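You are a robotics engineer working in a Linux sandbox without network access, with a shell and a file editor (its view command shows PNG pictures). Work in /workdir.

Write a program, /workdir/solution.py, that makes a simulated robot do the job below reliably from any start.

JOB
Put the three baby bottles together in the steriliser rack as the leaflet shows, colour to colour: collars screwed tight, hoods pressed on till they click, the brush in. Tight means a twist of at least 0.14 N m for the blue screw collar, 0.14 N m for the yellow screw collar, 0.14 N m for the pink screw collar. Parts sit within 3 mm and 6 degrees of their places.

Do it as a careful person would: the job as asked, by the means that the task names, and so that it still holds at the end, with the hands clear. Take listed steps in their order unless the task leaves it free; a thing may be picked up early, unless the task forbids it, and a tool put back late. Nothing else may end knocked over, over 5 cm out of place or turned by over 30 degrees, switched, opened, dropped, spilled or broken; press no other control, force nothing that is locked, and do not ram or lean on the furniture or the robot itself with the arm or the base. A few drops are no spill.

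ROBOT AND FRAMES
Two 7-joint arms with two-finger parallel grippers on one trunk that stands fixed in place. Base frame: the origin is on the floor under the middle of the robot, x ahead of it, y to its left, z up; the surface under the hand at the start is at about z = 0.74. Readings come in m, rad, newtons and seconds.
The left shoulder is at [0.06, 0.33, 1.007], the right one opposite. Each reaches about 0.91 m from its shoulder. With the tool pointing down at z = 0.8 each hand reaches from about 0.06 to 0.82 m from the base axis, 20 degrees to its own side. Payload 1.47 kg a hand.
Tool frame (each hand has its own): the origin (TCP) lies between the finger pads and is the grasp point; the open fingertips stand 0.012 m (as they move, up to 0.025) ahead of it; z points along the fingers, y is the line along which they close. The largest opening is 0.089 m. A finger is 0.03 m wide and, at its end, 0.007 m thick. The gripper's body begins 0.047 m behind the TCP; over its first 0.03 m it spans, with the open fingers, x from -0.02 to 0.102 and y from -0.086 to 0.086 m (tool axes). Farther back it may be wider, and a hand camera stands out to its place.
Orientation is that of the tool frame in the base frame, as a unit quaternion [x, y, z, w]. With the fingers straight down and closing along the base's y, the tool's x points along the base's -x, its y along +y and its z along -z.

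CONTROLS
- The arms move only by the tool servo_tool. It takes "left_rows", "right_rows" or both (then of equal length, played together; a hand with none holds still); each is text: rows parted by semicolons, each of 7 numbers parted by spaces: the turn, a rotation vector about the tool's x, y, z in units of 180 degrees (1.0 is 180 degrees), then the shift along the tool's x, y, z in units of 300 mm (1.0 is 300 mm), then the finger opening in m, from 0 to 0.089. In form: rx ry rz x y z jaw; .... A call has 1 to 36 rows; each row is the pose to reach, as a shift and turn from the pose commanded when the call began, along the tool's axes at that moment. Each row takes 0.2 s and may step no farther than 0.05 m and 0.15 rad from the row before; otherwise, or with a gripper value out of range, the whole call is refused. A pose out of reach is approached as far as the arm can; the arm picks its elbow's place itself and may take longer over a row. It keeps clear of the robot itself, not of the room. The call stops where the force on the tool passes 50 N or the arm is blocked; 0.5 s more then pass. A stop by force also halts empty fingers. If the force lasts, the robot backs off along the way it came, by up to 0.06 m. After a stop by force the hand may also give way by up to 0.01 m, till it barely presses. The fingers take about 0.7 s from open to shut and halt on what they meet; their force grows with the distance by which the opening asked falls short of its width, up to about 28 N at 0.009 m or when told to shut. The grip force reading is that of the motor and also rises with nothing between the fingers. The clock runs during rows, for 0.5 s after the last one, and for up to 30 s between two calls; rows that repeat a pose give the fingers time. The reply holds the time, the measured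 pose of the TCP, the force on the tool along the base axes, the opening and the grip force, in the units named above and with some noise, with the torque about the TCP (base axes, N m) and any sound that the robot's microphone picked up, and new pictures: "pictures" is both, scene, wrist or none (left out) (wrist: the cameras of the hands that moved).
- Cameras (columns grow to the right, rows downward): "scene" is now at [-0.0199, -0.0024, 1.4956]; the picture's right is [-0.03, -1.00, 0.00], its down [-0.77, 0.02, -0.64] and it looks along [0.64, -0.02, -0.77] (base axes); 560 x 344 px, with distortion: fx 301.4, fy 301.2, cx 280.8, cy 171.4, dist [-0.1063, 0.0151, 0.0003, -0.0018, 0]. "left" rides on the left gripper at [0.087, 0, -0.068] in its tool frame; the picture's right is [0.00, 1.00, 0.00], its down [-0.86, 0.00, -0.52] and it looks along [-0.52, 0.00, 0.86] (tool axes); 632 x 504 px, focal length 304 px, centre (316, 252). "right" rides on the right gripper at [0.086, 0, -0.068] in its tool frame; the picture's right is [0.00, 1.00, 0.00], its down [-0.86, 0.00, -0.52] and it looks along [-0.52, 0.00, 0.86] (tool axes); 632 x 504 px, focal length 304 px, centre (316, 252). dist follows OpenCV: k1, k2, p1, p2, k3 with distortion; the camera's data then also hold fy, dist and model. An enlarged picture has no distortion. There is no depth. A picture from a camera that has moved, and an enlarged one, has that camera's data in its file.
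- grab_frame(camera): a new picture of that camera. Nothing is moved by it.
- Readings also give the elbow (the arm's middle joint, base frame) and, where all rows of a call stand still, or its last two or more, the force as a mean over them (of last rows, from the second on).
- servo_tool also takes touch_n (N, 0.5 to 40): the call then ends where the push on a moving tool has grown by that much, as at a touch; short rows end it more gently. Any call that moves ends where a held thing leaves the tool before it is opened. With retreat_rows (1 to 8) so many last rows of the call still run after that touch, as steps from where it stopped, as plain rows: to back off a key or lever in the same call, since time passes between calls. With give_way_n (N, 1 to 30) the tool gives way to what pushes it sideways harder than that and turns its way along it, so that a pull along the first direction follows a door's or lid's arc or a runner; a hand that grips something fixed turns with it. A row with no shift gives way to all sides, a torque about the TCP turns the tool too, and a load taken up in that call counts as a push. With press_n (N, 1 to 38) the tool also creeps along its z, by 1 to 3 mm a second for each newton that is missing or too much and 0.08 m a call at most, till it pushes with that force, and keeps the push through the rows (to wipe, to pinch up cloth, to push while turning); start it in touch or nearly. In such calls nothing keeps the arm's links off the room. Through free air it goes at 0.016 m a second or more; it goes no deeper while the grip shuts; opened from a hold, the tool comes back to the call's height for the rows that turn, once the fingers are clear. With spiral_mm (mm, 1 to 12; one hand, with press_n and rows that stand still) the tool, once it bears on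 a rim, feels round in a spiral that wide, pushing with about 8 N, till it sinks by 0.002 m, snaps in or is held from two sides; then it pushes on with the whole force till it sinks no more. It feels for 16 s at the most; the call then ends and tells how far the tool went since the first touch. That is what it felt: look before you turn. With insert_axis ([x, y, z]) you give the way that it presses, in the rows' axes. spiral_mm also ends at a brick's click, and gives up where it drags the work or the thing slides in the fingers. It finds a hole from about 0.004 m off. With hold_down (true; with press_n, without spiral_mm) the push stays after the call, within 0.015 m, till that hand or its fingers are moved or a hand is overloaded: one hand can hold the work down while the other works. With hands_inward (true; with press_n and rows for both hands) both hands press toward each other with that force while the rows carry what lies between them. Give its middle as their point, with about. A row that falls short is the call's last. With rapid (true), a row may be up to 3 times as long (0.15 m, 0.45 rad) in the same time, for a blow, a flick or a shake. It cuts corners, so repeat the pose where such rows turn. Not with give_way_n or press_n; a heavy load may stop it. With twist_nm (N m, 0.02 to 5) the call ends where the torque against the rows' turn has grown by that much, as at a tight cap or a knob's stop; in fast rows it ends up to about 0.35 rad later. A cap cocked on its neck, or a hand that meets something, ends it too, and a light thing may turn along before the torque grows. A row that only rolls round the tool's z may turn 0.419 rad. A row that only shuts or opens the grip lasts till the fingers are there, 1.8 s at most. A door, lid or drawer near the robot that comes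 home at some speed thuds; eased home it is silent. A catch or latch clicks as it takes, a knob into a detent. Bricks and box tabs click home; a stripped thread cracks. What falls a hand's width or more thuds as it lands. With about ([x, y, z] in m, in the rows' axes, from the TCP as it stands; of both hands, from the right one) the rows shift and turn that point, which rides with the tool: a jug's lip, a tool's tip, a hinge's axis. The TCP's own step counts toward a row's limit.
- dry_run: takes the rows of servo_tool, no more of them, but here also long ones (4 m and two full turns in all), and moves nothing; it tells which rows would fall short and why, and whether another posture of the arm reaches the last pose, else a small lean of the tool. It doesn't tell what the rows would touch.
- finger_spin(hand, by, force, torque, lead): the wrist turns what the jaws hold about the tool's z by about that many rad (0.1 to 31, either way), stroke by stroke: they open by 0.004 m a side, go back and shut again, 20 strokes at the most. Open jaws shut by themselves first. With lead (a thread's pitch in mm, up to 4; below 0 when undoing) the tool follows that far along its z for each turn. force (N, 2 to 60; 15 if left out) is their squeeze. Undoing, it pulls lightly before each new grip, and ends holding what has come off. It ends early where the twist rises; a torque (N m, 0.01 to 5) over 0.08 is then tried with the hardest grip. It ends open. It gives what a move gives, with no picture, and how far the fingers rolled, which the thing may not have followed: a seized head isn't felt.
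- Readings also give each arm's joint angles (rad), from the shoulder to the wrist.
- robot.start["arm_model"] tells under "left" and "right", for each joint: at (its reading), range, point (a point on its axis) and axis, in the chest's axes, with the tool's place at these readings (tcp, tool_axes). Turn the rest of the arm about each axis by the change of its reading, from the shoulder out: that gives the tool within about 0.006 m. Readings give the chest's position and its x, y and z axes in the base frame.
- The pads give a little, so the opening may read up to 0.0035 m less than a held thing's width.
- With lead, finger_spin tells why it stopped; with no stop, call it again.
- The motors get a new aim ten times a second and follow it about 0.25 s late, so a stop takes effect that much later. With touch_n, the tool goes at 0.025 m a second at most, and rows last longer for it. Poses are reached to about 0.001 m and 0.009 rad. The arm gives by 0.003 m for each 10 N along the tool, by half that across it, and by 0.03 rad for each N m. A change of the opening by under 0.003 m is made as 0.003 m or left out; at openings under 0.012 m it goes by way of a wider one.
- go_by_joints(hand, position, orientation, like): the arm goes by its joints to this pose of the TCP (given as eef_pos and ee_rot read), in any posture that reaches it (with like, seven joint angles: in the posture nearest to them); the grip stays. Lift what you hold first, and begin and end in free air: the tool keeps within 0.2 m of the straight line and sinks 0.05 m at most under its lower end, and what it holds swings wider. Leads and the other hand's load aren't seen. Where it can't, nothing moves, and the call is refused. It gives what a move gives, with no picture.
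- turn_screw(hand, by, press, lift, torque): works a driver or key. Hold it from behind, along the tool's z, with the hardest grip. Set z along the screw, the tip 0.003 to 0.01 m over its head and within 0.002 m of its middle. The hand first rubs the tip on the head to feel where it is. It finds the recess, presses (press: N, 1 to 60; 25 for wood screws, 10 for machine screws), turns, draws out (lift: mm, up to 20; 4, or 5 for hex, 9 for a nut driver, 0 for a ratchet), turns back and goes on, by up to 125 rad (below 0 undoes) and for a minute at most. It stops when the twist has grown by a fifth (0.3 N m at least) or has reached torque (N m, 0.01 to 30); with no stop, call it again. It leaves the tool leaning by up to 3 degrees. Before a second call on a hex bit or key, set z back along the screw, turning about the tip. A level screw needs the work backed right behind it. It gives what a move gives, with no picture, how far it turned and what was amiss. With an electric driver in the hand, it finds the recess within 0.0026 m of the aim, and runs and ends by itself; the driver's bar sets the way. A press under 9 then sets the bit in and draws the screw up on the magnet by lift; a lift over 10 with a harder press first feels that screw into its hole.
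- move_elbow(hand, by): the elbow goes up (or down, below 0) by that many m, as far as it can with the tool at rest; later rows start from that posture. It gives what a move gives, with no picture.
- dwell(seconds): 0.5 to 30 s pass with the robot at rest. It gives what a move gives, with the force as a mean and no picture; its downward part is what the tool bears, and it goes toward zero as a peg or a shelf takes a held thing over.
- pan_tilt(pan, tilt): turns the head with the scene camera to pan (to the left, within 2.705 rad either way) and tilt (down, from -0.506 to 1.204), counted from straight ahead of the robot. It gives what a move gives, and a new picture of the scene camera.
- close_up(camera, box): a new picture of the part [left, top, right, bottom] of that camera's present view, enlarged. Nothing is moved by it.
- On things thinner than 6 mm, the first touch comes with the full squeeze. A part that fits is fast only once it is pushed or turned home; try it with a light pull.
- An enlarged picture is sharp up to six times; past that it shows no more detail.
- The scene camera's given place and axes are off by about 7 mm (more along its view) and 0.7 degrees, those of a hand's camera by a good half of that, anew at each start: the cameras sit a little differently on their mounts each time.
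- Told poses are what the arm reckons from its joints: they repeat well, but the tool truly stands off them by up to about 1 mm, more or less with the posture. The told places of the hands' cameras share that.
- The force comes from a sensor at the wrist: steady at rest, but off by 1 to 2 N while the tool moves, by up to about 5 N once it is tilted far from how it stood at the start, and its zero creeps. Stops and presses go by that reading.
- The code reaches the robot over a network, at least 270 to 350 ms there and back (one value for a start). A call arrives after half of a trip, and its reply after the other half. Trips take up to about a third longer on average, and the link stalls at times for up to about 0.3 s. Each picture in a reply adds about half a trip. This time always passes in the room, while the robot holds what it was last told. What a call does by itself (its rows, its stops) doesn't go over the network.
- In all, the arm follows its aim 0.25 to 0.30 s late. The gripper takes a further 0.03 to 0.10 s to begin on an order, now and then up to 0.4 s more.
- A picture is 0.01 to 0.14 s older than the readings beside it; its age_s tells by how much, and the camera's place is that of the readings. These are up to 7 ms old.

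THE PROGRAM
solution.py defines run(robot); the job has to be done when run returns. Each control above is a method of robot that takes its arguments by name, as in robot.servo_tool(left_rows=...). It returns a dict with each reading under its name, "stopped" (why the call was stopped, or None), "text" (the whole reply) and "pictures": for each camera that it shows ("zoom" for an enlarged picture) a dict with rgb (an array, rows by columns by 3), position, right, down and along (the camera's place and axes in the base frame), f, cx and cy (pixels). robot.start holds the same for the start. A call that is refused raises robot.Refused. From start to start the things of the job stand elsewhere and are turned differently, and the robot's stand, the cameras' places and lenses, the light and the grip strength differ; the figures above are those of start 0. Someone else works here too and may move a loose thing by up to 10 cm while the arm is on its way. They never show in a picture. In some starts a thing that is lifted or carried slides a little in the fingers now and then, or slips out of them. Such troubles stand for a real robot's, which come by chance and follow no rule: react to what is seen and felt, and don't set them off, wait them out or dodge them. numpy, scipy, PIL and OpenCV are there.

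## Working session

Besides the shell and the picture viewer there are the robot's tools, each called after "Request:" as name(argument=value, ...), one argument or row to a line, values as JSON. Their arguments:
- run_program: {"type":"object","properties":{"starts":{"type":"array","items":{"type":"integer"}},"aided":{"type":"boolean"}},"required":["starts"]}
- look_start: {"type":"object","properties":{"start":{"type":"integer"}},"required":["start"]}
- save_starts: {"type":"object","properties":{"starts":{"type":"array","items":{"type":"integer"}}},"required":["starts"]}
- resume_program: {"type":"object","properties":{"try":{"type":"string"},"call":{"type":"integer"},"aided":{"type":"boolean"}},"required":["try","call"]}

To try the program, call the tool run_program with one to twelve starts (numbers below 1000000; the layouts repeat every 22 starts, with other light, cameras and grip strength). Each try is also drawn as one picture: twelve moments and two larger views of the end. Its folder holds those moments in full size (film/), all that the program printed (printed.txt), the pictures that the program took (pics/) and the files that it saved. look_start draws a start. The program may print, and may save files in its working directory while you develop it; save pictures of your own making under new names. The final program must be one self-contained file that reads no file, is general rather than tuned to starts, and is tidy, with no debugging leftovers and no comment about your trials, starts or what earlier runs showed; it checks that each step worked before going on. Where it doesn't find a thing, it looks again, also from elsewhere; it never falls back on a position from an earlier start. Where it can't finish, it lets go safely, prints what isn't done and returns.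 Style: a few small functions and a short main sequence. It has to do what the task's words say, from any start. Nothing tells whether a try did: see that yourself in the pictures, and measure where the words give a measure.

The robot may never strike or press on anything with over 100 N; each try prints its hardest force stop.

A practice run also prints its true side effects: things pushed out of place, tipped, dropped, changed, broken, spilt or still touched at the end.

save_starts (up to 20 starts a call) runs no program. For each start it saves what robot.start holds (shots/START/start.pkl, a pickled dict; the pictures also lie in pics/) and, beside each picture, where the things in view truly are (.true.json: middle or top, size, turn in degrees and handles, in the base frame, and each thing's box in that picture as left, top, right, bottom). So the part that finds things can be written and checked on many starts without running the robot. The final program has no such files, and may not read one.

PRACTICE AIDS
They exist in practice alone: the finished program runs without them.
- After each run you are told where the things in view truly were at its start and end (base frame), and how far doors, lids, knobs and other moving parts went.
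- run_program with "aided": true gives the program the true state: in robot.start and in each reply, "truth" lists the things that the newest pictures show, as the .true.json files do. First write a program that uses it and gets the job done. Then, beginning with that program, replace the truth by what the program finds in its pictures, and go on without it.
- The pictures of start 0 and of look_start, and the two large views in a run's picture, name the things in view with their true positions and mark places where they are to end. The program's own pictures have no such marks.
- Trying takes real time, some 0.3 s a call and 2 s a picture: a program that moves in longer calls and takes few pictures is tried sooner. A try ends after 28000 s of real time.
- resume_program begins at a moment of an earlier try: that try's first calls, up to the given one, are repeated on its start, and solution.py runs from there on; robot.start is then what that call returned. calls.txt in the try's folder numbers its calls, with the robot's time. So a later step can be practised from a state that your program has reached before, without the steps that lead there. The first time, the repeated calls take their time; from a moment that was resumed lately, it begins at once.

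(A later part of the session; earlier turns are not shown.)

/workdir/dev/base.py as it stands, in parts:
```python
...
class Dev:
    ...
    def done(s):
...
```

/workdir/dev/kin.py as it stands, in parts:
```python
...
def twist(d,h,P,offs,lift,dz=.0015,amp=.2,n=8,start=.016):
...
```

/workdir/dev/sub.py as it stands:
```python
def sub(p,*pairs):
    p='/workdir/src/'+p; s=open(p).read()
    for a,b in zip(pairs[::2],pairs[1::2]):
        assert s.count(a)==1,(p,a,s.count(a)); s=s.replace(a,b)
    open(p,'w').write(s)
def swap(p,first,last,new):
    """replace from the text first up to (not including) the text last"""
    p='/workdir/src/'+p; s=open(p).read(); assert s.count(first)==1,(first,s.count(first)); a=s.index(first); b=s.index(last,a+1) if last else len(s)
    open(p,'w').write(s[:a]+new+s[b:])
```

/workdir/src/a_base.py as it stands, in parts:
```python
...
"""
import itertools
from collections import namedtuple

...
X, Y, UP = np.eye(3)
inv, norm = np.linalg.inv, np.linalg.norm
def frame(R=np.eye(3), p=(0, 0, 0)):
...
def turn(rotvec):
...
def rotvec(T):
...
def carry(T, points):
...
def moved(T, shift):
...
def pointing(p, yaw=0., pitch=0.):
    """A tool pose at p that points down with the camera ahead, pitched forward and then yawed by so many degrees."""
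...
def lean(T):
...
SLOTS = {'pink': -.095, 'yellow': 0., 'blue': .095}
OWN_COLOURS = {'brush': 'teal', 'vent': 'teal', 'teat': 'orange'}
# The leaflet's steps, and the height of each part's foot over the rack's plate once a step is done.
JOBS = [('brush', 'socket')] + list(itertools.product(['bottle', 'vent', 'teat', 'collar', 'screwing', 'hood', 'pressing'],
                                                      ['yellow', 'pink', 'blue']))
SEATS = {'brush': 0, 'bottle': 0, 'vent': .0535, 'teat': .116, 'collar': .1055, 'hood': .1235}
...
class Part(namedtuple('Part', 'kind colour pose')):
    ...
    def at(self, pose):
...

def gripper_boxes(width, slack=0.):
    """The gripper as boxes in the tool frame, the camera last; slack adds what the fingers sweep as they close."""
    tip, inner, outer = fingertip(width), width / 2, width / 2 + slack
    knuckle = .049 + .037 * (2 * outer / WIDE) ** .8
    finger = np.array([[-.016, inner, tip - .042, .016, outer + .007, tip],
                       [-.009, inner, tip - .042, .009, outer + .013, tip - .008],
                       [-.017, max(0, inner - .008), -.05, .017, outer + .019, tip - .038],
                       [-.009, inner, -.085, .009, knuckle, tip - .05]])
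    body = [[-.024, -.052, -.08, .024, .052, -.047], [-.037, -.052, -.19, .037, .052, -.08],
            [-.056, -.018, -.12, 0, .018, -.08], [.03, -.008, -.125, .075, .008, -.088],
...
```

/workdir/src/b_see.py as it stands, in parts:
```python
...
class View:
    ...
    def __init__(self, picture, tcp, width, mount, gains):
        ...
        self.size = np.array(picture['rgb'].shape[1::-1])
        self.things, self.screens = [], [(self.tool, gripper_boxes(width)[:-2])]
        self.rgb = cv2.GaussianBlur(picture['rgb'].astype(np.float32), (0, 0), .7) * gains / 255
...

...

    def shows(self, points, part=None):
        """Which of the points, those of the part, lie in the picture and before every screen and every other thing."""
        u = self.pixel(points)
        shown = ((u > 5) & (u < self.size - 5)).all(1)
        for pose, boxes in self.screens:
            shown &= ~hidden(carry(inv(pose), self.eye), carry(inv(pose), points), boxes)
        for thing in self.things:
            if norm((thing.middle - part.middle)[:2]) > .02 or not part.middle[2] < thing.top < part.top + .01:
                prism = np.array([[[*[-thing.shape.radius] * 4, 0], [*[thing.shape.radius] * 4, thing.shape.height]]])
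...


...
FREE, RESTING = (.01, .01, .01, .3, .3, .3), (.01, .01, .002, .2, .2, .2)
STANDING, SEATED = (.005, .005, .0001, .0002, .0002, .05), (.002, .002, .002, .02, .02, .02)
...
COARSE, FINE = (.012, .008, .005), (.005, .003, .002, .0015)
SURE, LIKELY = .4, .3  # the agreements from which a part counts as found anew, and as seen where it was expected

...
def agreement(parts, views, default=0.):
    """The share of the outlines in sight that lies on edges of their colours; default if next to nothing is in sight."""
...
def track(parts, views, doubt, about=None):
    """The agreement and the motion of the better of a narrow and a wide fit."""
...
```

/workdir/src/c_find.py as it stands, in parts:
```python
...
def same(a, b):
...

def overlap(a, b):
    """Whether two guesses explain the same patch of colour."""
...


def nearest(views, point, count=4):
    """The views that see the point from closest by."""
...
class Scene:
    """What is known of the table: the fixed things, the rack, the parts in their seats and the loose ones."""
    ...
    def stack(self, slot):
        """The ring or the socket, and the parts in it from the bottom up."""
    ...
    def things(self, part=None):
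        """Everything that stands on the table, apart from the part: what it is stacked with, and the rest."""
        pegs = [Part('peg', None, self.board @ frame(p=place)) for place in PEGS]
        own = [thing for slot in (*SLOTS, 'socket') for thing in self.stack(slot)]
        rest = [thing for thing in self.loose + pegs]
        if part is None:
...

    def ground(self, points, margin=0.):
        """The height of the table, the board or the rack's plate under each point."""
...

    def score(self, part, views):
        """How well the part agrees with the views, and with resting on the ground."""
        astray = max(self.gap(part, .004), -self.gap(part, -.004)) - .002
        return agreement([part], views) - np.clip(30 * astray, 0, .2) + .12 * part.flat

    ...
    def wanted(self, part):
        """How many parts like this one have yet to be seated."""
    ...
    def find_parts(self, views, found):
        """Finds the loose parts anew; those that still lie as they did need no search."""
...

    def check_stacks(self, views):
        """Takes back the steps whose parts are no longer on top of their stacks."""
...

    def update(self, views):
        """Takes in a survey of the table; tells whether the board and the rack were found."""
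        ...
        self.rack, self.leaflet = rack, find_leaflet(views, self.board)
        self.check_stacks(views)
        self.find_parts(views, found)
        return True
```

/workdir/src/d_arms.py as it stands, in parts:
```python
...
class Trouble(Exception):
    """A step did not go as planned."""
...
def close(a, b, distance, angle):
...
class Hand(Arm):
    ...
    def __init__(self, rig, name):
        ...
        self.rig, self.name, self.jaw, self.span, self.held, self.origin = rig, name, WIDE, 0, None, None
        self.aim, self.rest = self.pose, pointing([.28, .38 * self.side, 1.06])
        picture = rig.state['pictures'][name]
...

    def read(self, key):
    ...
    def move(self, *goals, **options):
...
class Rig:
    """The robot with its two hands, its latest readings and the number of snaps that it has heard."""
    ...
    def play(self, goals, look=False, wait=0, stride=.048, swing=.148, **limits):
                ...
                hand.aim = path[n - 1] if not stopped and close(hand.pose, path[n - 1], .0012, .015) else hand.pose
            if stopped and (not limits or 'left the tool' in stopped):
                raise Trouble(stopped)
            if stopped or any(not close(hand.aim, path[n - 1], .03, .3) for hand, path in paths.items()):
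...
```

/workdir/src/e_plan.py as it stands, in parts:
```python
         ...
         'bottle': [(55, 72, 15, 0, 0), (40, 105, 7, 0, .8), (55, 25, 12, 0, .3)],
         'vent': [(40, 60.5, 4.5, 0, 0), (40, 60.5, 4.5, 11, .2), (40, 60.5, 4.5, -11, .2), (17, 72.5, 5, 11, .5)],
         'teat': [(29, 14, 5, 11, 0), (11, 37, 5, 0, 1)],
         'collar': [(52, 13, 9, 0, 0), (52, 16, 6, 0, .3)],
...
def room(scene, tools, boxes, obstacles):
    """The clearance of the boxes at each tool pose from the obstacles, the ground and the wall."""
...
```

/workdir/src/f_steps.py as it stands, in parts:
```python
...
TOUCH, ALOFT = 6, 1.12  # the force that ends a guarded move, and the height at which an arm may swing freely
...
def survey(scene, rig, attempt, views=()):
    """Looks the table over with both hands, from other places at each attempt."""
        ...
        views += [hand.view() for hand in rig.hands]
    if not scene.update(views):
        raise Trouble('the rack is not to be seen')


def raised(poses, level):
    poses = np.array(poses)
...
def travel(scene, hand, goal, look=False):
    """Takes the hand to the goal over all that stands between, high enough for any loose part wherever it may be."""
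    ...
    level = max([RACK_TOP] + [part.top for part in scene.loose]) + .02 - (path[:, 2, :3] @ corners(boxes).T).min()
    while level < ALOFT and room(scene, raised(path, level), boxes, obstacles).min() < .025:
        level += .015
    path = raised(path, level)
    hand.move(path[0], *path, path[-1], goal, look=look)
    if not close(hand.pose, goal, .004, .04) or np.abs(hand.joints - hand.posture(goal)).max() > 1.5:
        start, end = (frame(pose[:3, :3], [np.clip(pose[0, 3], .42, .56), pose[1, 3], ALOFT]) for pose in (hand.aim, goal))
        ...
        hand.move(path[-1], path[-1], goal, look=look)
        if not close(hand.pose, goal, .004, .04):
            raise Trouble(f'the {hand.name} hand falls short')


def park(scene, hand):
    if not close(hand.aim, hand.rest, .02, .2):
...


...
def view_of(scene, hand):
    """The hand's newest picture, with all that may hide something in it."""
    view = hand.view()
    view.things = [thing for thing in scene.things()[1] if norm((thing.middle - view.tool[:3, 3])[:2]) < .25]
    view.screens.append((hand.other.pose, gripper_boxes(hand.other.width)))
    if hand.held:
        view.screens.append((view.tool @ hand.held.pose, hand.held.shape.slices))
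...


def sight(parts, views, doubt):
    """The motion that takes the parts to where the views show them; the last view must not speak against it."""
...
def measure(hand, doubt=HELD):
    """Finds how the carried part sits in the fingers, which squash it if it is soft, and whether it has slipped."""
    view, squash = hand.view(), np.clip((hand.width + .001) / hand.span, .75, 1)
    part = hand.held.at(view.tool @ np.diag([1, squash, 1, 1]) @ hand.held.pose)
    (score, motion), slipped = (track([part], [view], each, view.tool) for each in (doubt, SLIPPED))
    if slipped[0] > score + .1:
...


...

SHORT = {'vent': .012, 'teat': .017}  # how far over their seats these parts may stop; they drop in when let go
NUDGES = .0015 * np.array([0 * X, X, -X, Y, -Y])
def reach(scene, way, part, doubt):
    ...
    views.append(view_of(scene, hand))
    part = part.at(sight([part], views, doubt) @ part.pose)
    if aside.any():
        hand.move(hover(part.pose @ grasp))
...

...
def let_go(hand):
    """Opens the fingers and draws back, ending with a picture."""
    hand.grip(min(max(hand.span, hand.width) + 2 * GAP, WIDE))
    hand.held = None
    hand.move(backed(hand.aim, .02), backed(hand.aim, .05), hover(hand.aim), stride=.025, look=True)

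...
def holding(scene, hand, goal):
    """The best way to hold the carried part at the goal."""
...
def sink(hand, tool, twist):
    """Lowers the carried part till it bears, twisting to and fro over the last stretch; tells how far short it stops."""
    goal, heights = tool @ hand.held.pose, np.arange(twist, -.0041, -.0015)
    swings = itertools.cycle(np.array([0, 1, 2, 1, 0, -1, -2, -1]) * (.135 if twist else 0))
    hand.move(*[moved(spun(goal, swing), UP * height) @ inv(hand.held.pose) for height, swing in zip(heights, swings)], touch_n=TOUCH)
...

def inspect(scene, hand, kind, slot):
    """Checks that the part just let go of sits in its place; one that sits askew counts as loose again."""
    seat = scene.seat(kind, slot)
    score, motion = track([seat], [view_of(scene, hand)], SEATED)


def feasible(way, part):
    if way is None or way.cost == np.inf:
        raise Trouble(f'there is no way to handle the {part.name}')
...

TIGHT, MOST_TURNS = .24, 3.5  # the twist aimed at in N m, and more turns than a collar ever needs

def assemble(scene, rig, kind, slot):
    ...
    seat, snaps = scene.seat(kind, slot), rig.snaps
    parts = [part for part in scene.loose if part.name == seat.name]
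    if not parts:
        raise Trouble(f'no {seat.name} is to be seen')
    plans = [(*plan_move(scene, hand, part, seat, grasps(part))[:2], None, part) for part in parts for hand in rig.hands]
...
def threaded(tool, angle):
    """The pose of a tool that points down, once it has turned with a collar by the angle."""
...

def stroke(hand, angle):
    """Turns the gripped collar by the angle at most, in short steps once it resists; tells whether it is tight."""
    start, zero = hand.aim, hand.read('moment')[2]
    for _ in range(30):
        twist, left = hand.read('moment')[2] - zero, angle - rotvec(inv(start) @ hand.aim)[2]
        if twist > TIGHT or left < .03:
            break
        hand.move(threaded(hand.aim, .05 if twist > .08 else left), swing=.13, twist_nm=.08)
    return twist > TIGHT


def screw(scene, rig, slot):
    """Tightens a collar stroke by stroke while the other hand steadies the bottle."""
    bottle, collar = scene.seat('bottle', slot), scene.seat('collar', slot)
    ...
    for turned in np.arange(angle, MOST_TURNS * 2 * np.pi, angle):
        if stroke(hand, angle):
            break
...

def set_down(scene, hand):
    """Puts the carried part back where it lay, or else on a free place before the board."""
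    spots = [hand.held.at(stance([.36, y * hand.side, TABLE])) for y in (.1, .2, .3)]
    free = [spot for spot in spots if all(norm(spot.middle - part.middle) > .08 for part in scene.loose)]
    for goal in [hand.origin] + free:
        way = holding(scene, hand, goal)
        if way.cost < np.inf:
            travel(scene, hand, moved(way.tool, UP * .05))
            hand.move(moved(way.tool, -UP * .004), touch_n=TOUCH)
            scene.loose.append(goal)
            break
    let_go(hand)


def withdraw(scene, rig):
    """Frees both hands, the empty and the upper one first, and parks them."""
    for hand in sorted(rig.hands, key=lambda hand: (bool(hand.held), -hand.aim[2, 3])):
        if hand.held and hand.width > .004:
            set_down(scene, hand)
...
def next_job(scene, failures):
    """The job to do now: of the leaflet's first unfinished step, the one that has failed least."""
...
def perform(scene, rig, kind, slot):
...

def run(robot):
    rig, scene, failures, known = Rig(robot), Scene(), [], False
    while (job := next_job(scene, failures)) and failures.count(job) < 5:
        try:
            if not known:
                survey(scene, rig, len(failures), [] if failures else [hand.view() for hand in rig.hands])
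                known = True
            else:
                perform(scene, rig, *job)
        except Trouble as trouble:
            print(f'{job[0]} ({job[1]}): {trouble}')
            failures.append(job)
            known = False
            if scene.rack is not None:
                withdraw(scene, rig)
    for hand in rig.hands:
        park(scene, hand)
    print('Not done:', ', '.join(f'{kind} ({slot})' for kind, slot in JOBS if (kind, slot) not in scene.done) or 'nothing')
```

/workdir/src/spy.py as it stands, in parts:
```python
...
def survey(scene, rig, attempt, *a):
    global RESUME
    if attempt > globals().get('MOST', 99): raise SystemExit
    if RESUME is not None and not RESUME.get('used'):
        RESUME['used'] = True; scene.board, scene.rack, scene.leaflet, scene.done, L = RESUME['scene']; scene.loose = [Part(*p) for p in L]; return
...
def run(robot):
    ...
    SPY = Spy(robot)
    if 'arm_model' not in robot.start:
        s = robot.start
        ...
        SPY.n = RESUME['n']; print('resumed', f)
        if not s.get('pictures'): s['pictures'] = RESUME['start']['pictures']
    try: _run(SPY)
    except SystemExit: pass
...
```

View /workdir/start0/pics/000_scene.png

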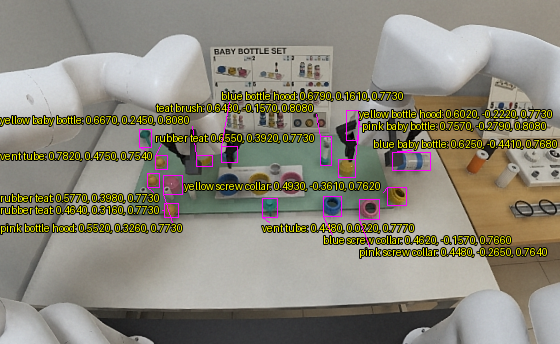

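```bash
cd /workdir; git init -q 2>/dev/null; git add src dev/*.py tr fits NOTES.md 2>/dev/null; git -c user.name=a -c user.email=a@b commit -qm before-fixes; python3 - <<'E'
exec(open('/workdir/dev/sub.py').read())
sub('a_base.py','''def gripper_boxes(width, slack=0.):
    """The gripper as boxes in the tool frame, the camera last; slack adds what the fingers sweep as they close."""''',
'''def gripper_boxes(width, slack=0., inset=.008):
    """The gripper as boxes in the tool frame, the camera last.

    slack adds what the fingers sweep as they close, and inset is the room left for the links that lean inward.
    """''','max(0, inner - .008)','max(0, inner - inset)')
sub('b_see.py','gripper_boxes(width)[:-2]','gripper_boxes(width, inset=0)[:-2]')
sub('e_plan.py',"""'vent': [(40, 60.5, 4.5, 0, 0), (40, 60.5, 4.5, 11, .2), (40, 60.5, 4.5, -11, .2), (17, 72.5, 5, 11, .5)],
         'teat': [(29, 14, 5, 11, 0), (11, 37, 5, 0, 1)],""",
"""'vent': [(40, 60.5, 8, 0, 0), (40, 60.5, 8, 10, .1), (40, 60.5, 5.5, 0, .3), (40, 60.5, 5.5, 10, .5),
                  (40, 60.5, 5.5, -10, .5), (17, 72.5, 6, 11, .8)],
         'teat': [(30, 14, 5, 11, 0), (11, 37, 5, 0, 1)],""")
sub('c_find.py','''    def score(self, part, views):
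        """How well the part agrees with the views, and with resting on the ground."""
        astray = max(self.gap(part, .004), -self.gap(part, -.004)) - .002
''','''    def settled(self, part, eye):
        """The part slid along the line of sight till it rests on the ground, if it nearly does."""
        gap, ray = self.gap(part), part.middle - eye
        return part.at(moved(part.pose, -ray * gap / ray[2])) if abs(gap) < .005 else part

    def slot_under(self, point):
        """The ring or the socket over which the point lies, or None."""
        return next((slot for slot in PLACES if norm((self.stack(slot)[0].middle - point)[:2]) < .025), None)

    def score(self, part, views):
        """How well the part agrees with the views, and with resting on the ground unless it lies on a stack."""
        astray = 0 if self.slot_under(part.middle) else max(self.gap(part, .004), -self.gap(part, -.004)) - .002
''',"own = [thing for slot in (*SLOTS, 'socket') for thing in self.stack(slot)]\n        rest = [thing for thing in self.loose + pegs]",
"own, rest = [thing for slot in PLACES for thing in self.stack(slot)], self.loose + pegs")
swap('c_find.py','    def check_stacks(','    def update(','''    def on_stack(self, kind, slot, views):
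        """The part as the views show it in or about its seat, and how well they agree."""
        seat = self.seat(kind, slot)
        views, others = nearest(views, seat.middle), self.things(seat)
        for view in views:
            view.things = others[1]
        (score, motion), askew = (track([seat], views, doubt) for doubt in (SEATED, FREE))
        if askew[0] > score + .15:
            score, motion = askew
        part = seat.at(motion @ seat.pose)
        return part, agreement([part], views, 1)

    def check_stack(self, slot, views):
        """Takes back the steps whose parts do not top the stack as they should; one that sits askew is loose again."""
        for seat in self.stack(slot)[:0:-1]:
            part, score = self.on_stack(seat.kind, slot, views)
            if score > GONE and sits(part, seat):
                break
            self.done -= {job for job in JOBS[JOBS.index((seat.kind, slot)):] if job[1] == slot}
            if score > SURE:
                self.loose.append(part)
                break

    def find_on_stacks(self, views):
        """Looks on the stacks for the parts that are missing from the table."""
        for kind, slot in filter(None, map(self.next_for, PLACES)):
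            if kind in SEATS and sum(part.name == self.seat(kind, slot).name for part in self.loose) < self.wanted(self.seat(kind, slot)):
                part, score = self.on_stack(kind, slot, views)
                if score > SURE and sits(part, self.seat(kind, slot)):
                    self.done.add((kind, slot))
                elif score > SURE and not any(same(part, other) for other in self.loose):
                    self.loose.append(part)

    def next_for(self, slot):
        return next((job for job in JOBS if job[1] == slot and job not in self.done), None)

''')
sub('c_find.py','''        self.check_stacks(views)
        self.find_parts(views, found)
''','''        for slot in PLACES:
            self.check_stack(slot, views)
        for view in views:
            view.things = []
        self.find_parts(views, found)
        self.find_on_stacks(views)
''','''def overlap(a, b):''','''def sits(part, seat):
    """Whether the part is in its seat, as nearly as a picture tells."""
    return norm(part.middle - seat.middle) < .0045 and lean(part.pose) < .14


def overlap(a, b):''')
sub('a_base.py',"OWN_COLOURS = {","PLACES = [*SLOTS, 'socket']\nOWN_COLOURS = {")
sub('b_see.py',"SURE, LIKELY = .4, .3  # the agreements from which a part counts as found anew, and as seen where it was expected",
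"# The agreements from which a part counts as found anew and as seen where it was expected, and below which as gone.\nSURE, LIKELY, GONE = .4, .3, .2")
sub('d_arms.py',"""            if stopped and (not limits or 'left the tool' in stopped):
""","""                if stopped and 'left the tool' in stopped:
                    hand.held = None
            if stopped and (not limits or 'left the tool' in stopped):
""","pointing([.28, .38 * self.side, 1.06])","pointing([.3, .38 * self.side, 1.06])")
sub('f_steps.py','''    if not scene.update(views):
        raise Trouble('the rack is not to be seen')
''','''    if not scene.update(views):
        raise Trouble('the rack is not to be seen')
    for hand in rig.hands:
        hand.rest[1, 3] = np.clip(scene.board[1, 3] + .41 * hand.side, -.52, .52)
''','''    while level < ALOFT and room(scene, raised(path, level), boxes, obstacles).min() < .025:
        level += .015
    path = raised(path, level)
''','''    levels = np.arange(level, max(level, ALOFT) + .001, .015)
    rooms = np.minimum([room(scene, raised(path, level), boxes, obstacles).min() for level in levels], .025)
    level = levels[np.argmax(rooms > rooms.max() - .002)]
    path = raised(path, level)
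''',"if not close(hand.pose, goal, .004, .04) or np.abs","if not close(hand.pose, goal, .01, .08) or np.abs",
"        if not close(hand.pose, goal, .004, .04):\n","        if not close(hand.pose, goal, .01, .08):\n",
'''    view, squash = hand.view(), np.clip((hand.width + .001) / hand.span, .75, 1)
    part = hand.held.at(view.tool @ np.diag([1, squash, 1, 1]) @ hand.held.pose)
''','''    view, squash = hand.view(), hand.width / hand.span
    if squash < .5:
        hand.held = None
        raise Trouble(f'the {hand.origin.name} has slipped out')
    part = hand.held.at(view.tool @ np.diag([1, squash if squash < .9 else 1, 1, 1]) @ hand.held.pose)
''',"SHORT = {'vent': .012,","SHORT = {'vent': .02,",
'''    part = part.at(sight([part], views, doubt) @ part.pose)
    if hand.move(backed''','''    part = scene.settled(part.at(sight([part], views, doubt) @ part.pose), views[-1].eye)
    if hand.move(backed''',
'''    goal, heights = tool @ hand.held.pose, np.arange(twist, -.0041, -.0015)
''','''    goal, heights = tool @ hand.held.pose, np.arange(twist, -.0041, -.0015) if twist else [-.004]
''')
swap('f_steps.py','def inspect(','def feasible(','''def inspect(scene, hand, kind, slot):
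    """Checks that the part just let go of sits in its place."""
    scene.check_stack(slot, [view_of(scene, hand)])
    if (kind, slot) not in scene.done:
        raise Trouble(f'the {scene.seat(kind, slot).name} does not sit in its place')


''')
sub('f_steps.py','''    parts = [part for part in scene.loose if part.name == seat.name]
''','''    parts = [part for part in scene.loose if part.name == seat.name]
    parts = [part for part in parts if scene.slot_under(part.middle) == slot] or parts
''',"TIGHT, MOST_TURNS = .24, 3.5","TIGHT, MOST_TURNS = .6, 3.5")
swap('f_steps.py','def stroke(','def screw(','''def stroke(hand, angle):
    """Turns the gripped collar by the angle at most, in short steps where it resists; returns the greatest twist."""
    start, zero, twists, resists = hand.aim, hand.read('moment')[2], [0], False
    while twists[-1] < TIGHT and len(twists) < 16 and (left := angle - rotvec(inv(start) @ hand.aim)[2]) > .03:
        if resists or twists[-1] > .06:
            resists = hand.move(threaded(hand.aim, .06))
        else:
            resists = hand.move(threaded(hand.aim, left), swing=.13, twist_nm=.08)
        twists.append(zero - hand.read('moment')[2])
    return max(twists)


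''')
sub('f_steps.py',"        if stroke(hand, angle):","        if stroke(hand, angle) > .18:")
swap('f_steps.py','def set_down(','def withdraw(','''def set_down(scene, hand):
    """Puts the carried part back where it lay, or else on a free place before the board."""
    places = [carry(scene.board, [-.25, y * hand.side, 0]) for y in (.1, .2, .3, 0)]
    free = [hand.held.at(frame(axes[:3, :3], place)) for axes in (np.eye(4), hand.origin.pose, hand.pose @ hand.held.pose)
            for place in places if all(norm(place - part.middle) > .1 for part in scene.loose)]
    back = [] if scene.slot_under(hand.origin.middle) else [hand.origin]
    for goal in back + [part.at(moved(part.pose, -UP * scene.gap(part))) for part in free]:
        way = holding(scene, hand, goal)
        if way.cost < np.inf:
            travel(scene, hand, moved(way.tool, UP * .05))
            hand.move(moved(way.tool, -UP * .004), touch_n=TOUCH)
            scene.loose.append(goal)
            break
    let_go(hand)


''')
sub('f_steps.py',"        if hand.held and hand.width > .004:","        if hand.held:","        hand.held = None\n        park(scene, hand)","        park(scene, hand)")
swap('f_steps.py','def run(robot):',None,'''def run(robot):
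    """Does the jobs in turn. The table is surveyed at first, after each trouble, and at last to check the work."""
    rig, scene, failures = Rig(robot), Scene(), []
    views = [hand.view() for hand in rig.hands]
    while failures.count(job := next_job(scene, failures)) < 5:
        try:
            if scene.rack is not None:
                withdraw(scene, rig)
            survey(scene, rig, len(failures), [] if failures or scene.done else views)
            if not next_job(scene, failures):
                break
            while job := next_job(scene, failures):
                perform(scene, rig, *job)
        except Trouble as trouble:
            print(f'{job}: {trouble}')
            failures.append(job)
    if scene.rack is not None:
        with contextlib.suppress(Trouble):
            withdraw(scene, rig)
    print('Not done:', ', '.join(f'{kind} ({slot})' for kind, slot in JOBS if (kind, slot) not in scene.done) or 'nothing')
''')
sub('a_base.py','import itertools\n','import contextlib\nimport itertools\n')
E
src/build dev "MOST=2"
```

```text
1437 linesbash: git: command not found
```

```bash
cd /workdir; python3 - <<'E'
exec(open('/workdir/dev/sub.py').read())
sub('c_find.py','''        views, others = nearest(views, seat.middle), self.things(seat)
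        for view in views:
            view.things = others[1]
''','''        views = [view.among(self.things()[1], seat.middle) for view in nearest(views, seat.middle)]
''','''        for view in views:
            view.things = []
''','')
sub('b_see.py','''    def shows(self, points, part=None):''','''    def among(self, things, point):
        """The same view, in which the things near the point hide what lies behind them."""
        view = copy.copy(self)
        view.things = [thing for thing in things if norm((thing.middle - point)[:2]) < .25]
        return view

    def shows(self, points, part=None):''')
sub('a_base.py','import itertools\n','import copy\nimport itertools\n')
sub('f_steps.py','''    view = hand.view()
    view.things = [thing for thing in scene.things()[1] if norm((thing.middle - view.tool[:3, 3])[:2]) < .25]
''','''    view = hand.view().among(scene.things()[1], hand.pose[:3, 3])
''','''    while failures.count(job := next_job(scene, failures)) < 5:
        try:
''','''    for attempt in range(20):
        job = next_job(scene, failures)
        if failures.count(job) == 5:
            break
        try:
''',"survey(scene, rig, len(failures), [] if failures or scene.done else views)","survey(scene, rig, attempt, [] if attempt else views)")
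sub('b_see.py','''        shown = ((u > 5) & (u < self.size - 5)).all(1)
''','''        shown = ((u > 5) & (u < self.size - 5)).all(1)
''','''        for thing in self.things:
            if''','''        for thing in self.things if part else []:
            if''')
sub('spy.py','''    if attempt > globals().get('MOST', 99): raise SystemExit
''','''    if attempt > globals().get('MOST', 99) and len(scene.done) < len(JOBS): raise SystemExit
''')
E
src/build dev "MOST=1"
```

```text
1442 lines
```

Request:
resume_program(
  try="029_start7",
  call=167,
  aided=true,
)

```text
start 7: the program crashed; ended at 567 s after 0 calls; force stops 0; side effects: none; picture: runs/030_start7/film.png
truly, at the start (base frame, m): blue baby bottle middle [0.727, -0.112, 0.808], turned -14.0 degrees; vent tube middle [0.706, 0.464, 0.766], turned 96.0 degrees; rubber teat middle [0.491, 0.338, 0.773], turned -165.0 degrees; yellow baby bottle middle [0.693, 0.088, 0.808], turned 15.0 degrees; vent tube middle [0.642, 0.311, 0.766], turned 127.0 degrees; rubber teat middle [0.569, 0.275, 0.773], turned 83.0 degrees; pink baby bottle middle [0.697, -0.246, 0.808], turned 79.0 degrees; vent tube middle [0.451, 0.074, 0.777], turned -28.0 degrees; rubber teat middle [0.681, 0.381, 0.773], turned 15.0 degrees; teat brush middle [0.723, 0.023, 0.808], turned 90.0 degrees; blue screw collar middle [0.469, -0.133, 0.766], turned 142.0 degrees; blue bottle hood middle [0.759, 0.384, 0.773], turned 32.0 degrees; yellow screw collar middle [0.516, -0.263, 0.766], turned 84.0 degrees; yellow bottle hood middle [0.609, -0.294, 0.773], turned 117.0 degrees; pink screw collar middle [0.608, -0.092, 0.766], turned 90.0 degrees; pink bottle hood middle [0.442, 0.19, 0.769], turned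 -2.0 degrees
truly, at the end (base frame, m): blue baby bottle middle [0.543, 0.199, 0.816], turned 28.0 degrees; rubber teat middle [0.543, 0.199, 0.897], turned 118.0 degrees; yellow baby bottle middle [0.543, 0.105, 0.816], turned -14.0 degrees; vent tube middle [0.542, 0.009, 0.851], turned 75.0 degrees; rubber teat middle [0.542, 0.009, 0.897], turned 23.0 degrees; pink baby bottle middle [0.543, 0.009, 0.816], turned 108.0 degrees; rubber teat middle [0.543, 0.105, 0.897], turned -19.0 degrees; teat brush middle [0.604, 0.057, 0.816], turned 95.0 degrees; blue screw collar middle [0.543, 0.199, 0.88], turned 156.0 degrees; blue bottle hood middle [0.759, 0.384, 0.773], turned 32.0 degrees; yellow screw collar middle [0.543, 0.105, 0.88], turned 98.0 degrees; yellow bottle hood middle [0.609, -0.294, 0.773], turned 117.0 degrees; pink screw collar middle [0.543, 0.009, 0.88], turned 95.0 degrees; pink bottle hood middle [0.442, 0.19, 0.769], turned -2.0 degrees; steriliser rack middle [0.565, 0.104, 0.77], turned -90.0 degrees; green drying board middle [0.618, 0.103, 0.769], turned -90.0 degrees
Traceback (most recent call last):
  File "solution.py", line 1440, in run
    try: _run(SPY)
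         ~~~~^^^^^
  File "solution.py", line 1336, in run
    rig, scene, failures = Rig(robot), Scene(), []
                           ~~~^^^^^^^
  File "solution.py", line 1402, in _rig
    if RESUME is None: return _Rig(self, robot)
                              ~~~~^^^^^^^^^^^^^
  File "solution.py", line 815, in __init__
    self.hands = Hand(self, 'left'), Hand(self, 'right')
                                     ~~~~^^^^^^^^^^^^^^^
  File "solution.py", line 759, in __init__
    picture = rig.state['pictures'][name]
              ~~~~~~~~~~~~~~~~~~~~~^^^^^^
KeyError: 'right'
```

```bash
cd /workdir; sed -i "s/if 'arm_model' not in robot.start:/if robot.start['clock'] > 1:/" src/spy.py; python3 - <<'E'
exec(open('/workdir/dev/sub.py').read())
sub('spy.py',"        if not s.get('pictures'): s['pictures'] = RESUME['start']['pictures']\n","        s['pictures'] = {**RESUME['start']['pictures'], **(s.get('pictures') or {})}\n")
E
src/build dev "MOST=1"
```

```text
1442 lines
```

Request:
resume_program(
  try="029_start7",
  call=167,
  aided=true,
)

```text
start 7: the program ran to its end; ended at 919 s after 131 calls; force stops 0; side effects: none; picture: runs/031_start7/film.png
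truly, at the start (base frame, m): blue baby bottle middle [0.727, -0.112, 0.808], turned -14.0 degrees; vent tube middle [0.706, 0.464, 0.766], turned 96.0 degrees; rubber teat middle [0.491, 0.338, 0.773], turned -165.0 degrees; yellow baby bottle middle [0.693, 0.088, 0.808], turned 15.0 degrees; vent tube middle [0.642, 0.311, 0.766], turned 127.0 degrees; rubber teat middle [0.569, 0.275, 0.773], turned 83.0 degrees; pink baby bottle middle [0.697, -0.246, 0.808], turned 79.0 degrees; vent tube middle [0.451, 0.074, 0.777], turned -28.0 degrees; rubber teat middle [0.681, 0.381, 0.773], turned 15.0 degrees; teat brush middle [0.723, 0.023, 0.808], turned 90.0 degrees; blue screw collar middle [0.469, -0.133, 0.766], turned 142.0 degrees; blue bottle hood middle [0.759, 0.384, 0.773], turned 32.0 degrees; yellow screw collar middle [0.516, -0.263, 0.766], turned 84.0 degrees; yellow bottle hood middle [0.609, -0.294, 0.773], turned 117.0 degrees; pink screw collar middle [0.608, -0.092, 0.766], turned 90.0 degrees; pink bottle hood middle [0.442, 0.19, 0.769], turned -2.0 degrees
truly, at the end (base frame, m): blue baby bottle middle [0.543, 0.199, 0.816], turned 28.0 degrees; vent tube middle [0.544, 0.199, 0.851], turned 84.0 degrees; rubber teat middle [0.543, 0.199, 0.897], turned 118.0 degrees; yellow baby bottle middle [0.542, 0.104, 0.816], turned -19.0 degrees; rubber teat middle [0.541, 0.009, 0.897], turned 11.0 degrees; pink baby bottle middle [0.541, 0.008, 0.816], turned 96.0 degrees; rubber teat middle [0.542, 0.104, 0.897], turned -24.0 degrees; teat brush middle [0.604, 0.057, 0.816], turned 95.0 degrees; blue screw collar middle [0.543, 0.199, 0.88], turned 156.0 degrees; blue bottle hood middle [0.759, 0.384, 0.773], turned 32.0 degrees; yellow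 screw collar middle [0.542, 0.104, 0.874], turned 108.0 degrees; yellow bottle hood middle [0.609, -0.294, 0.773], turned 117.0 degrees; pink screw collar middle [0.541, 0.008, 0.874], turned 87.0 degrees; pink bottle hood middle [0.441, 0.19, 0.769], turned -1.0 degrees
resumed /workdir/runs/029_start7/ck_0167.pkl
== screwing yellow #167 t=566.3 real=0
== screwing pink #221 t=702.5 real=185
== screwing blue #284 t=859.1 real=442
('screwing', 'blue'): the right arm finds no way
survey #295 rack [0.5411 0.1047 0.76  ] 4 loose; 14 done
== brush socket #295 t=901.0 real=468
('brush', 'socket'): there is no way to handle the brush
real 483 s, sim 919.0 s
```

```bash
cd /workdir; ./tr 031_start7 200 222 150; echo; ./tr 031_start7 255 284 130 | cut -c1-110;  ./tr 031_start7 284 300 300
```

```text
#200 t=671.0 {l13} p=[0.5437,0.1043,0.8892] F=[-0.4,-0.7,-0.2] M=[0.1,-0.07,-0.01] w=0.0623 g=0.1 q=[0.03,0.32,0.45,1.9,-0.17,0.96,1.34] 
#201 t=672.8 {l1} p=[0.544,0.1046,0.8893] F=[-0.4,-0.7,-0.2] M=[0.11,-0.08,-0.01] w=0.0529 g=27.7 q=[0.02,0.32,0.45,1.9,-0.17,0.96,1.34] 
#202 t=675.9 {l15,twist_nm: 0.08} p=[0.5441,0.1044,0.889] F=[-0.1,-1.0,-0.3] M=[0.12,-0.04,-0.11] w=0.0529 g=27.8 q=[-0.08,0.34,0.57,1.9,-0.22,0.96,0.
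#203 t=676.9 {l1} p=[0.5441,0.1044,0.889] F=[-0.3,-1.3,-0.2] M=[0.14,-0.05,0.13] w=0.0529 g=27.4 q=[-0.09,0.34,0.58,1.9,-0.22,0.96,0.36] 
#204 t=678.5 {l7,twist_nm: 0.08} p=[0.5439,0.104,0.8888] F=[-0.5,-0.7,-0.3] M=[0.15,-0.06,-0.18] w=0.0529 g=28.0 q=[-0.12,0.35,0.61,1.9,-0.24,0.97,0.0
#205 t=679.6 {l1} p=[0.544,0.1039,0.8889] F=[-0.7,-0.7,-0.2] M=[0.09,-0.02,0.25] w=0.0529 g=27.5 q=[-0.12,0.35,0.62,1.9,-0.24,0.97,0.04] 
#206 t=680.8 {l4,twist_nm: 0.08} p=[0.544,0.1033,0.8889] F=[-0.5,-0.5,-0.3] M=[0.11,-0.1,-0.2] w=0.0529 g=27.5 q=[-0.12,0.35,0.62,1.9,-0.25,0.97,0.02]
#207 t=681.8 {l1} p=[0.5443,0.1032,0.8889] F=[0.1,-1.2,-0.4] M=[0.11,-0.06,0.25] w=0.0529 g=28.0 q=[-0.13,0.35,0.62,1.9,-0.25,0.97,-0.03] 
#208 t=683.0 {l4,twist_nm: 0.08} p=[0.544,0.1032,0.889] F=[-0.8,-0.1,0.5] M=[0.12,-0.03,-0.09] w=0.0526 g=27.1 q=[-0.13,0.35,0.63,1.9,-0.25,0.97,-0.08
#209 t=684.1 {l1} p=[0.5441,0.1033,0.889] F=[-0.6,-0.9,-0.2] M=[0.09,-0.06,0.24] w=0.0526 g=26.9 q=[-0.13,0.35,0.63,1.9,-0.25,0.97,-0.12] 
#210 t=685.4 {l3,twist_nm: 0.08} p=[0.5438,0.1034,0.889] F=[-0.8,-0.6,-0.1] M=[0.12,-0.03,-0.07] w=0.0526 g=27.0 q=[-0.14,0.36,0.64,1.9,-0.25,0.97,-0.
#211 t=686.5 {l1} p=[0.5438,0.1034,0.889] F=[-0.4,-0.8,-0.3] M=[0.11,-0.05,0.25] w=0.0526 g=26.4 q=[-0.15,0.36,0.65,1.9,-0.26,0.97,-0.27] 
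#212 t=687.6 {l2,twist_nm: 0.08} p=[0.5437,0.1034,0.889] F=[-0.8,-0.2,0.2] M=[0.1,-0.08,-0.15] w=0.0526 g=26.6 q=[-0.15,0.36,0.65,1.9,-0.26,0.97,-0.28
#213 t=688.6 {l1} p=[0.5437,0.1034,0.8891] F=[-0.5,-1.3,-0.2] M=[0.1,-0.03,0.5] w=0.0526 g=27.3 q=[-0.16,0.36,0.66,1.9,-0.26,0.97,-0.32] 
#214 t=689.6 {l1,twist_nm: 0.08} p=[0.5436,0.1033,0.889] F=[-0.3,-0.8,-0.2] M=[0.12,-0.05,0.03] w=0.0526 g=26.7 q=[-0.16,0.36,0.65,1.9,-0.26,0.97,-0.3
#215 t=690.6 {l1} p=[0.5437,0.1035,0.8891] F=[-0.9,-1.4,-0.4] M=[0.07,-0.06,0.82] w=0.0526 g=26.8 q=[-0.16,0.36,0.66,1.9,-0.26,0.97,-0.35] 
#216 t=691.7 {l1,twist_nm: 0.08} p=[0.5435,0.1035,0.889] F=[-0.8,-1.4,-0.1] M=[0.11,-0.03,0.62] w=0.0529 g=27.7 q=[-0.17,0.36,0.67,1.9,-0.27,0.97,-0.4
#217 t=692.9 {l1} p=[0.5435,0.1035,0.889] F=[-0.3,-0.6,-0.2] M=[0.1,-0.05,-0.01] w=0.0634 g=0.0 q=[-0.17,0.36,0.67,1.9,-0.27,0.97,-0.45] 
#218 t=695.2 {pic,l7} p=[0.5432,0.1037,1.0094] F=[-0.3,-0.6,-0.4] M=[0.09,-0.05,0.0] w=0.0634 g=0.1 q=[-0.18,0.24,0.7,1.68,-0.16,1.28,-0.52] 
#219 t=699.0 {l13} p=[0.2999,0.3805,1.0592] F=[-0.5,-0.7,-0.3] M=[0.12,-0.08,0.0] w=0.0634 g=0.1 q=[-0.43,-0.83,0.14,2.44,0.1,1.52,-0.34] 
#220 t=700.2 {r1} p=[0.5361,0.1047,0.8221] F=[2.4,3.1,-2.2] M=[-0.2,-0.14,-0.44] w=0.0644 g=0.1 q=[1.01,0.65,-0.06,1.85,-1.67,0.87,-0.72] 
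#221 t=702.5 {pic,r7} p=[0.4644,0.1103,0.8976] F=[2.3,2.9,-2.0] M=[-0.17,-0.13,-0.42] w=0.0644 g=0.0 q=[1.09,0.4,0.01,2.01,-1.52,0.99,-0.83] 
    == screwing pink #221 t=702.5 real=185
#222 t=715.0 {r27} p=[0.3056,-0.3613,1.0527] F=[0.3,0.5,-0.2] M=[-0.07,0.06,0.01] w=0.0644 g=0.1 q=[0.58,-0.9,-0.4,2.43,-0.36,1.6,0.24] 

#255 t=815.3 {r1} p=[0.5426,0.0135,0.8907] F=[3.1,-0.7,1.6] M=[-0.07,-0.05,0.03] w=0.0529 g=27.6 q=[0.87,0.5,-
#256 t=818.7 {r15,twist_nm: 0.08} p=[0.5443,0.0107,0.8905] F=[0.7,0.1,0.3] M=[0.01,0.03,-0.09] w=0.0529 g=27.8
#257 t=819.7 {r1} p=[0.5442,0.0105,0.8905] F=[0.8,-0.5,0.0] M=[-0.03,0.05,0.15] w=0.0529 g=27.8 q=[1.04,0.54,-
#258 t=821.4 {r4,twist_nm: 0.08} p=[0.5445,0.0095,0.8901] F=[1.7,-0.2,-0.4] M=[-0.06,0.05,-0.14] w=0.0529 g=27
#259 t=822.4 {r1} p=[0.5445,0.0092,0.8901] F=[1.9,-0.8,-0.6] M=[-0.05,0.12,0.25] w=0.0529 g=27.8 q=[1.08,0.55,
#260 t=823.6 {r1,twist_nm: 0.08} p=[0.5444,0.0092,0.89] F=[0.5,-0.2,-0.2] M=[-0.02,0.08,-0.1] w=0.0529 g=27.5 
#261 t=824.6 {r1} p=[0.5441,0.0091,0.89] F=[0.6,-0.8,0.0] M=[-0.09,0.12,0.52] w=0.0529 g=28.1 q=[1.08,0.55,-0.
#262 t=825.9 {r1} p=[0.5442,0.0093,0.8903] F=[0.3,0.3,-0.4] M=[-0.04,0.03,0.02] w=0.0619 g=0.2 q=[1.08,0.55,-0
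#263 t=829.3 {r13} p=[0.5436,0.0106,0.8889] F=[0.5,0.3,-0.2] M=[-0.05,0.03,0.01] w=0.0619 g=0.1 q=[0.83,0.49,-
#264 t=831.1 {r1} p=[0.5418,0.0118,0.8892] F=[-1.7,1.7,0.1] M=[-0.03,0.05,-0.05] w=0.0518 g=27.9 q=[0.83,0.49,
#265 t=832.2 {r15,twist_nm: 0.08} p=[0.542,0.0115,0.8892] F=[0.3,0.8,-0.2] M=[0.03,0.02,-0.06] w=0.0518 g=27.8
#266 t=833.2 {r1} p=[0.542,0.0114,0.8892] F=[0.3,-0.5,-0.3] M=[0.01,-0.04,0.61] w=0.0518 g=27.5 q=[0.84,0.49,-
#267 t=834.4 {r14,twist_nm: 0.08} p=[0.5418,0.0118,0.8892] F=[-0.5,1.2,-0.1] M=[-0.01,0.04,-0.12] w=0.0518 g=2
#268 t=835.5 {r1} p=[0.5417,0.0116,0.8892] F=[-1.4,0.2,0.1] M=[-0.05,0.06,0.19] w=0.0518 g=27.7 q=[0.84,0.48,-
#269 t=836.6 {r14,twist_nm: 0.08} p=[0.5418,0.0119,0.8892] F=[0.4,1.9,0.1] M=[0.07,0.06,-0.24] w=0.0529 g=27.6
#270 t=837.7 {r1} p=[0.5419,0.012,0.8891] F=[0.8,1.1,-0.4] M=[-0.03,0.02,0.25] w=0.0529 g=27.9 q=[0.84,0.48,-0
#271 t=838.9 {r13,twist_nm: 0.08} p=[0.5422,0.0113,0.889] F=[0.2,0.6,0.3] M=[-0.03,0.02,-0.16] w=0.0529 g=27.7
#272 t=839.9 {r1} p=[0.5418,0.011,0.889] F=[0.3,-0.7,0.6] M=[-0.05,0.13,0.26] w=0.0529 g=28.0 q=[0.85,0.48,-0.
#273 t=841.1 {r12,twist_nm: 0.08} p=[0.5425,0.0122,0.8895] F=[1.6,1.7,-0.2] M=[0.0,0.12,-0.17] w=0.0529 g=28.1
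#274 t=842.1 {r1} p=[0.5428,0.012,0.8895] F=[1.9,1.3,-0.2] M=[-0.03,0.08,0.26] w=0.0529 g=28.1 q=[0.86,0.48,-0
#275 t=843.3 {r12,twist_nm: 0.08} p=[0.5424,0.0108,0.8894] F=[0.3,-0.6,0.3] M=[0.05,-0.04,-0.21] w=0.0518 g=28
#276 t=844.4 {r1} p=[0.542,0.0105,0.8895] F=[-0.9,-1.5,-0.3] M=[-0.04,-0.13,0.26] w=0.0518 g=27.2 q=[0.86,0.48
#277 t=845.6 {r11,twist_nm: 0.08} p=[0.5428,0.0109,0.8895] F=[0.9,0.4,-0.2] M=[0.01,0.04,-0.12] w=0.0526 g=28.
#278 t=846.7 {r1} p=[0.5428,0.0109,0.8894] F=[1.0,-0.7,-0.5] M=[0.03,0.01,0.39] w=0.0526 g=27.9 q=[0.87,0.48,-
#279 t=847.8 {r10,twist_nm: 0.08} p=[0.5431,0.0109,0.8894] F=[0.9,0.2,-0.3] M=[-0.04,0.04,-0.14] w=0.0526 g=27
#280 t=849.0 {r1} p=[0.543,0.0109,0.8894] F=[0.5,0.3,-0.1] M=[-0.04,0.05,0.01] w=0.0626 g=0.1 q=[0.87,0.48,-0.
#281 t=851.3 {pic,r7} p=[0.5423,0.0093,1.0099] F=[0.3,0.2,-0.3] M=[-0.04,0.03,0.01] w=0.0626 g=0.0 q=[0.85,0.4
#282 t=855.6 {r15} p=[0.3034,-0.3822,1.0602] F=[0.5,0.4,-0.1] M=[-0.06,0.06,0.01] w=0.0626 g=0.0 q=[0.45,-0.9,
#283 t=856.8 {l1} p=[0.5298,0.0066,0.8227] F=[-0.5,-0.8,-0.3] M=[0.04,-0.11,0.11] w=0.0652 g=0.1 q=[0.06,0.64,
#284 t=859.1 {pic,l7} p=[0.4581,-0.0026,0.898] F=[-0.8,-0.8,-0.3] M=[0.04,-0.13,0.11] w=0.0652 g=0.1 q=[-0.02,
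    == screwing blue #284 t=859.1 real=442
#284 t=859.1 {pic,l7} p=[0.4581,-0.0026,0.898] F=[-0.8,-0.8,-0.3] M=[0.04,-0.13,0.11] w=0.0652 g=0.1 q=[-0.02,0.32,1.08,2.35,-1.75,1.2,-0.75] 
    == screwing blue #284 t=859.1 real=442
#285 t=869.6 {l25} p=[0.305,0.3633,1.0535] F=[-0.8,-0.8,-0.2] M=[0.14,-0.12,-0.02] w=0.0652 g=0.0 q=[-0.28,-0.79,0.16,2.43,0.01,1.52,-0.24] 
#286 t=871.1 {l3} p=[0.301,0.3802,1.06] F=[-0.6,-0.6,-0.3] M=[0.1,-0.1,-0.01] w=0.0652 g=0.0 q=[-0.31,-0.8,0.07,2.43,0.05,1.52,-0.26] 
#287 t=876.5 {pic,r27} p=[0.452,0.1562,0.9189] F=[0.9,3.0,-0.9] M=[-0.26,0.0,-0.35] w=0.0659 g=0.0 q=[1.12,0.85,0.17,1.2,-1.07,1.66,-0.74] right hand out of reach,approached as far as the arm can: row 22 (row 22: the arm would meet the other arm; short by 0.028 m and 0.105 rad)
#288 t=877.9 {r6} p=[0.452,0.1561,0.9349] F=[1.2,3.4,-1.5] M=[-0.33,-0.04,-0.43] w=0.0655 g=0.1 q=[1.13,0.83,0.17,1.19,-1.06,1.67,-0.77] right hand out of reach,approached as far as the arm can: row 2 (row 2: the arm would meet the other arm; short by 0.024 m and 0.0 rad)
    TROUBLE the right arm finds no way
#289 t=879.5 {r1} p=[0.4521,0.1563,0.935] F=[1.2,3.1,-1.0] M=[-0.29,0.0,-0.39] w=0.0756 g=0.1 q=[1.13,0.83,0.17,1.19,-1.06,1.67,-0.77] 
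#290 t=880.6 {pic,r7} p=[0.4521,0.1563,0.9351] F=[1.1,3.2,-1.3] M=[-0.31,-0.02,-0.41] w=0.0756 g=0.3 q=[1.13,0.83,0.17,1.19,-1.06,1.67,-0.77] right hand out of reach,approached as far as the arm can: row 1 (row 1: the arm would meet the other arm; short by 0.02 m and 0.0 rad)
#291 t=886.3 {r23} p=[0.3015,-0.3804,1.0608] F=[0.4,0.2,-0.3] M=[-0.03,0.05,0.0] w=0.0756 g=0.1 q=[0.34,-0.88,-0.33,2.42,-0.26,1.57,0.12] 
#292 t=890.5 {pic,l15,r15} p=[0.5109,0.2803,1.0588] F=[-0.7,-0.7,-0.1] M=[0.12,-0.11,0.0] w=0.0889 g=0.0 q=[0.07,-0.09,0.04,1.87,0.0,1.36,-1.46] p=[0.5109,-0.1,1.0603] F=[0.2,0.2,-0.2] M=[-0.03,0.02,0.01] w=0.0889 g=0.1 q=[0.79,0.1,-0.35,1.66,0.04,1.39,-1.13] 
#293 t=895.0 {pic,l16,r16} p=[0.5805,0.4899,1.0303] F=[-0.7,-0.9,-0.3] M=[0.12,-0.12,0.08] w=0.0889 g=0.1 q=[-0.19,-0.1,-0.15,2.16,0.28,0.6,-0.53] p=[0.5404,-0.0203,1.0311] F=[1.4,1.2,-1.4] M=[-0.13,0.03,-0.09] w=0.0889 g=0.0 q=[0.93,0.03,-0.27,1.98,-0.44,0.76,0.93] 
#294 t=898.2 {pic,l9,r9} p=[0.5596,0.2199,1.0298] F=[-0.6,-0.6,-0.4] M=[0.09,-0.13,0.06] w=0.0889 g=0.2 q=[-0.07,-0.23,0.31,2.29,-0.1,0.56,0.31] p=[0.5909,-0.3003,1.0296] F=[1.4,1.3,-1.3] M=[-0.13,0.04,-0.09] w=0.0889 g=0.1 q=[0.76,-0.2,-0.68,2.23,-0.3,0.56,0.28] 
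#295 t=901.0 {pic,l8,r8} p=[0.4197,0.401,1.0306] F=[-0.6,-0.7,-0.1] M=[0.12,-0.11,0.02] w=0.0889 g=0.0 q=[-0.17,-0.52,-0.04,2.39,0.02,1.1,-0.22] p=[0.4208,-0.2006,1.0292] F=[0.7,0.5,-0.7] M=[-0.06,0.06,0.0] w=0.0889 g=0.1 q=[0.81,-0.49,-0.36,2.34,-0.28,1.12,0.58] 
    == brush socket #295 t=901.0 real=468
    TROUBLE there is no way to handle the brush
#296 t=916.5 {l8} p=[0.3004,0.513,1.0597] F=[-0.5,-0.8,-0.2] M=[0.13,-0.09,0.0] w=0.0889 g=0.0 q=[-0.3,-0.63,-0.25,2.31,-0.15,1.44,-0.48] 
#297 t=919.0 {r8} p=[0.2994,-0.3053,1.0601] F=[0.3,0.2,-0.3] M=[-0.03,0.04,0.0] w=0.0889 g=0.1 q=[0.71,-0.92,-0.37,2.43,-0.29,1.59,0.48] 
```

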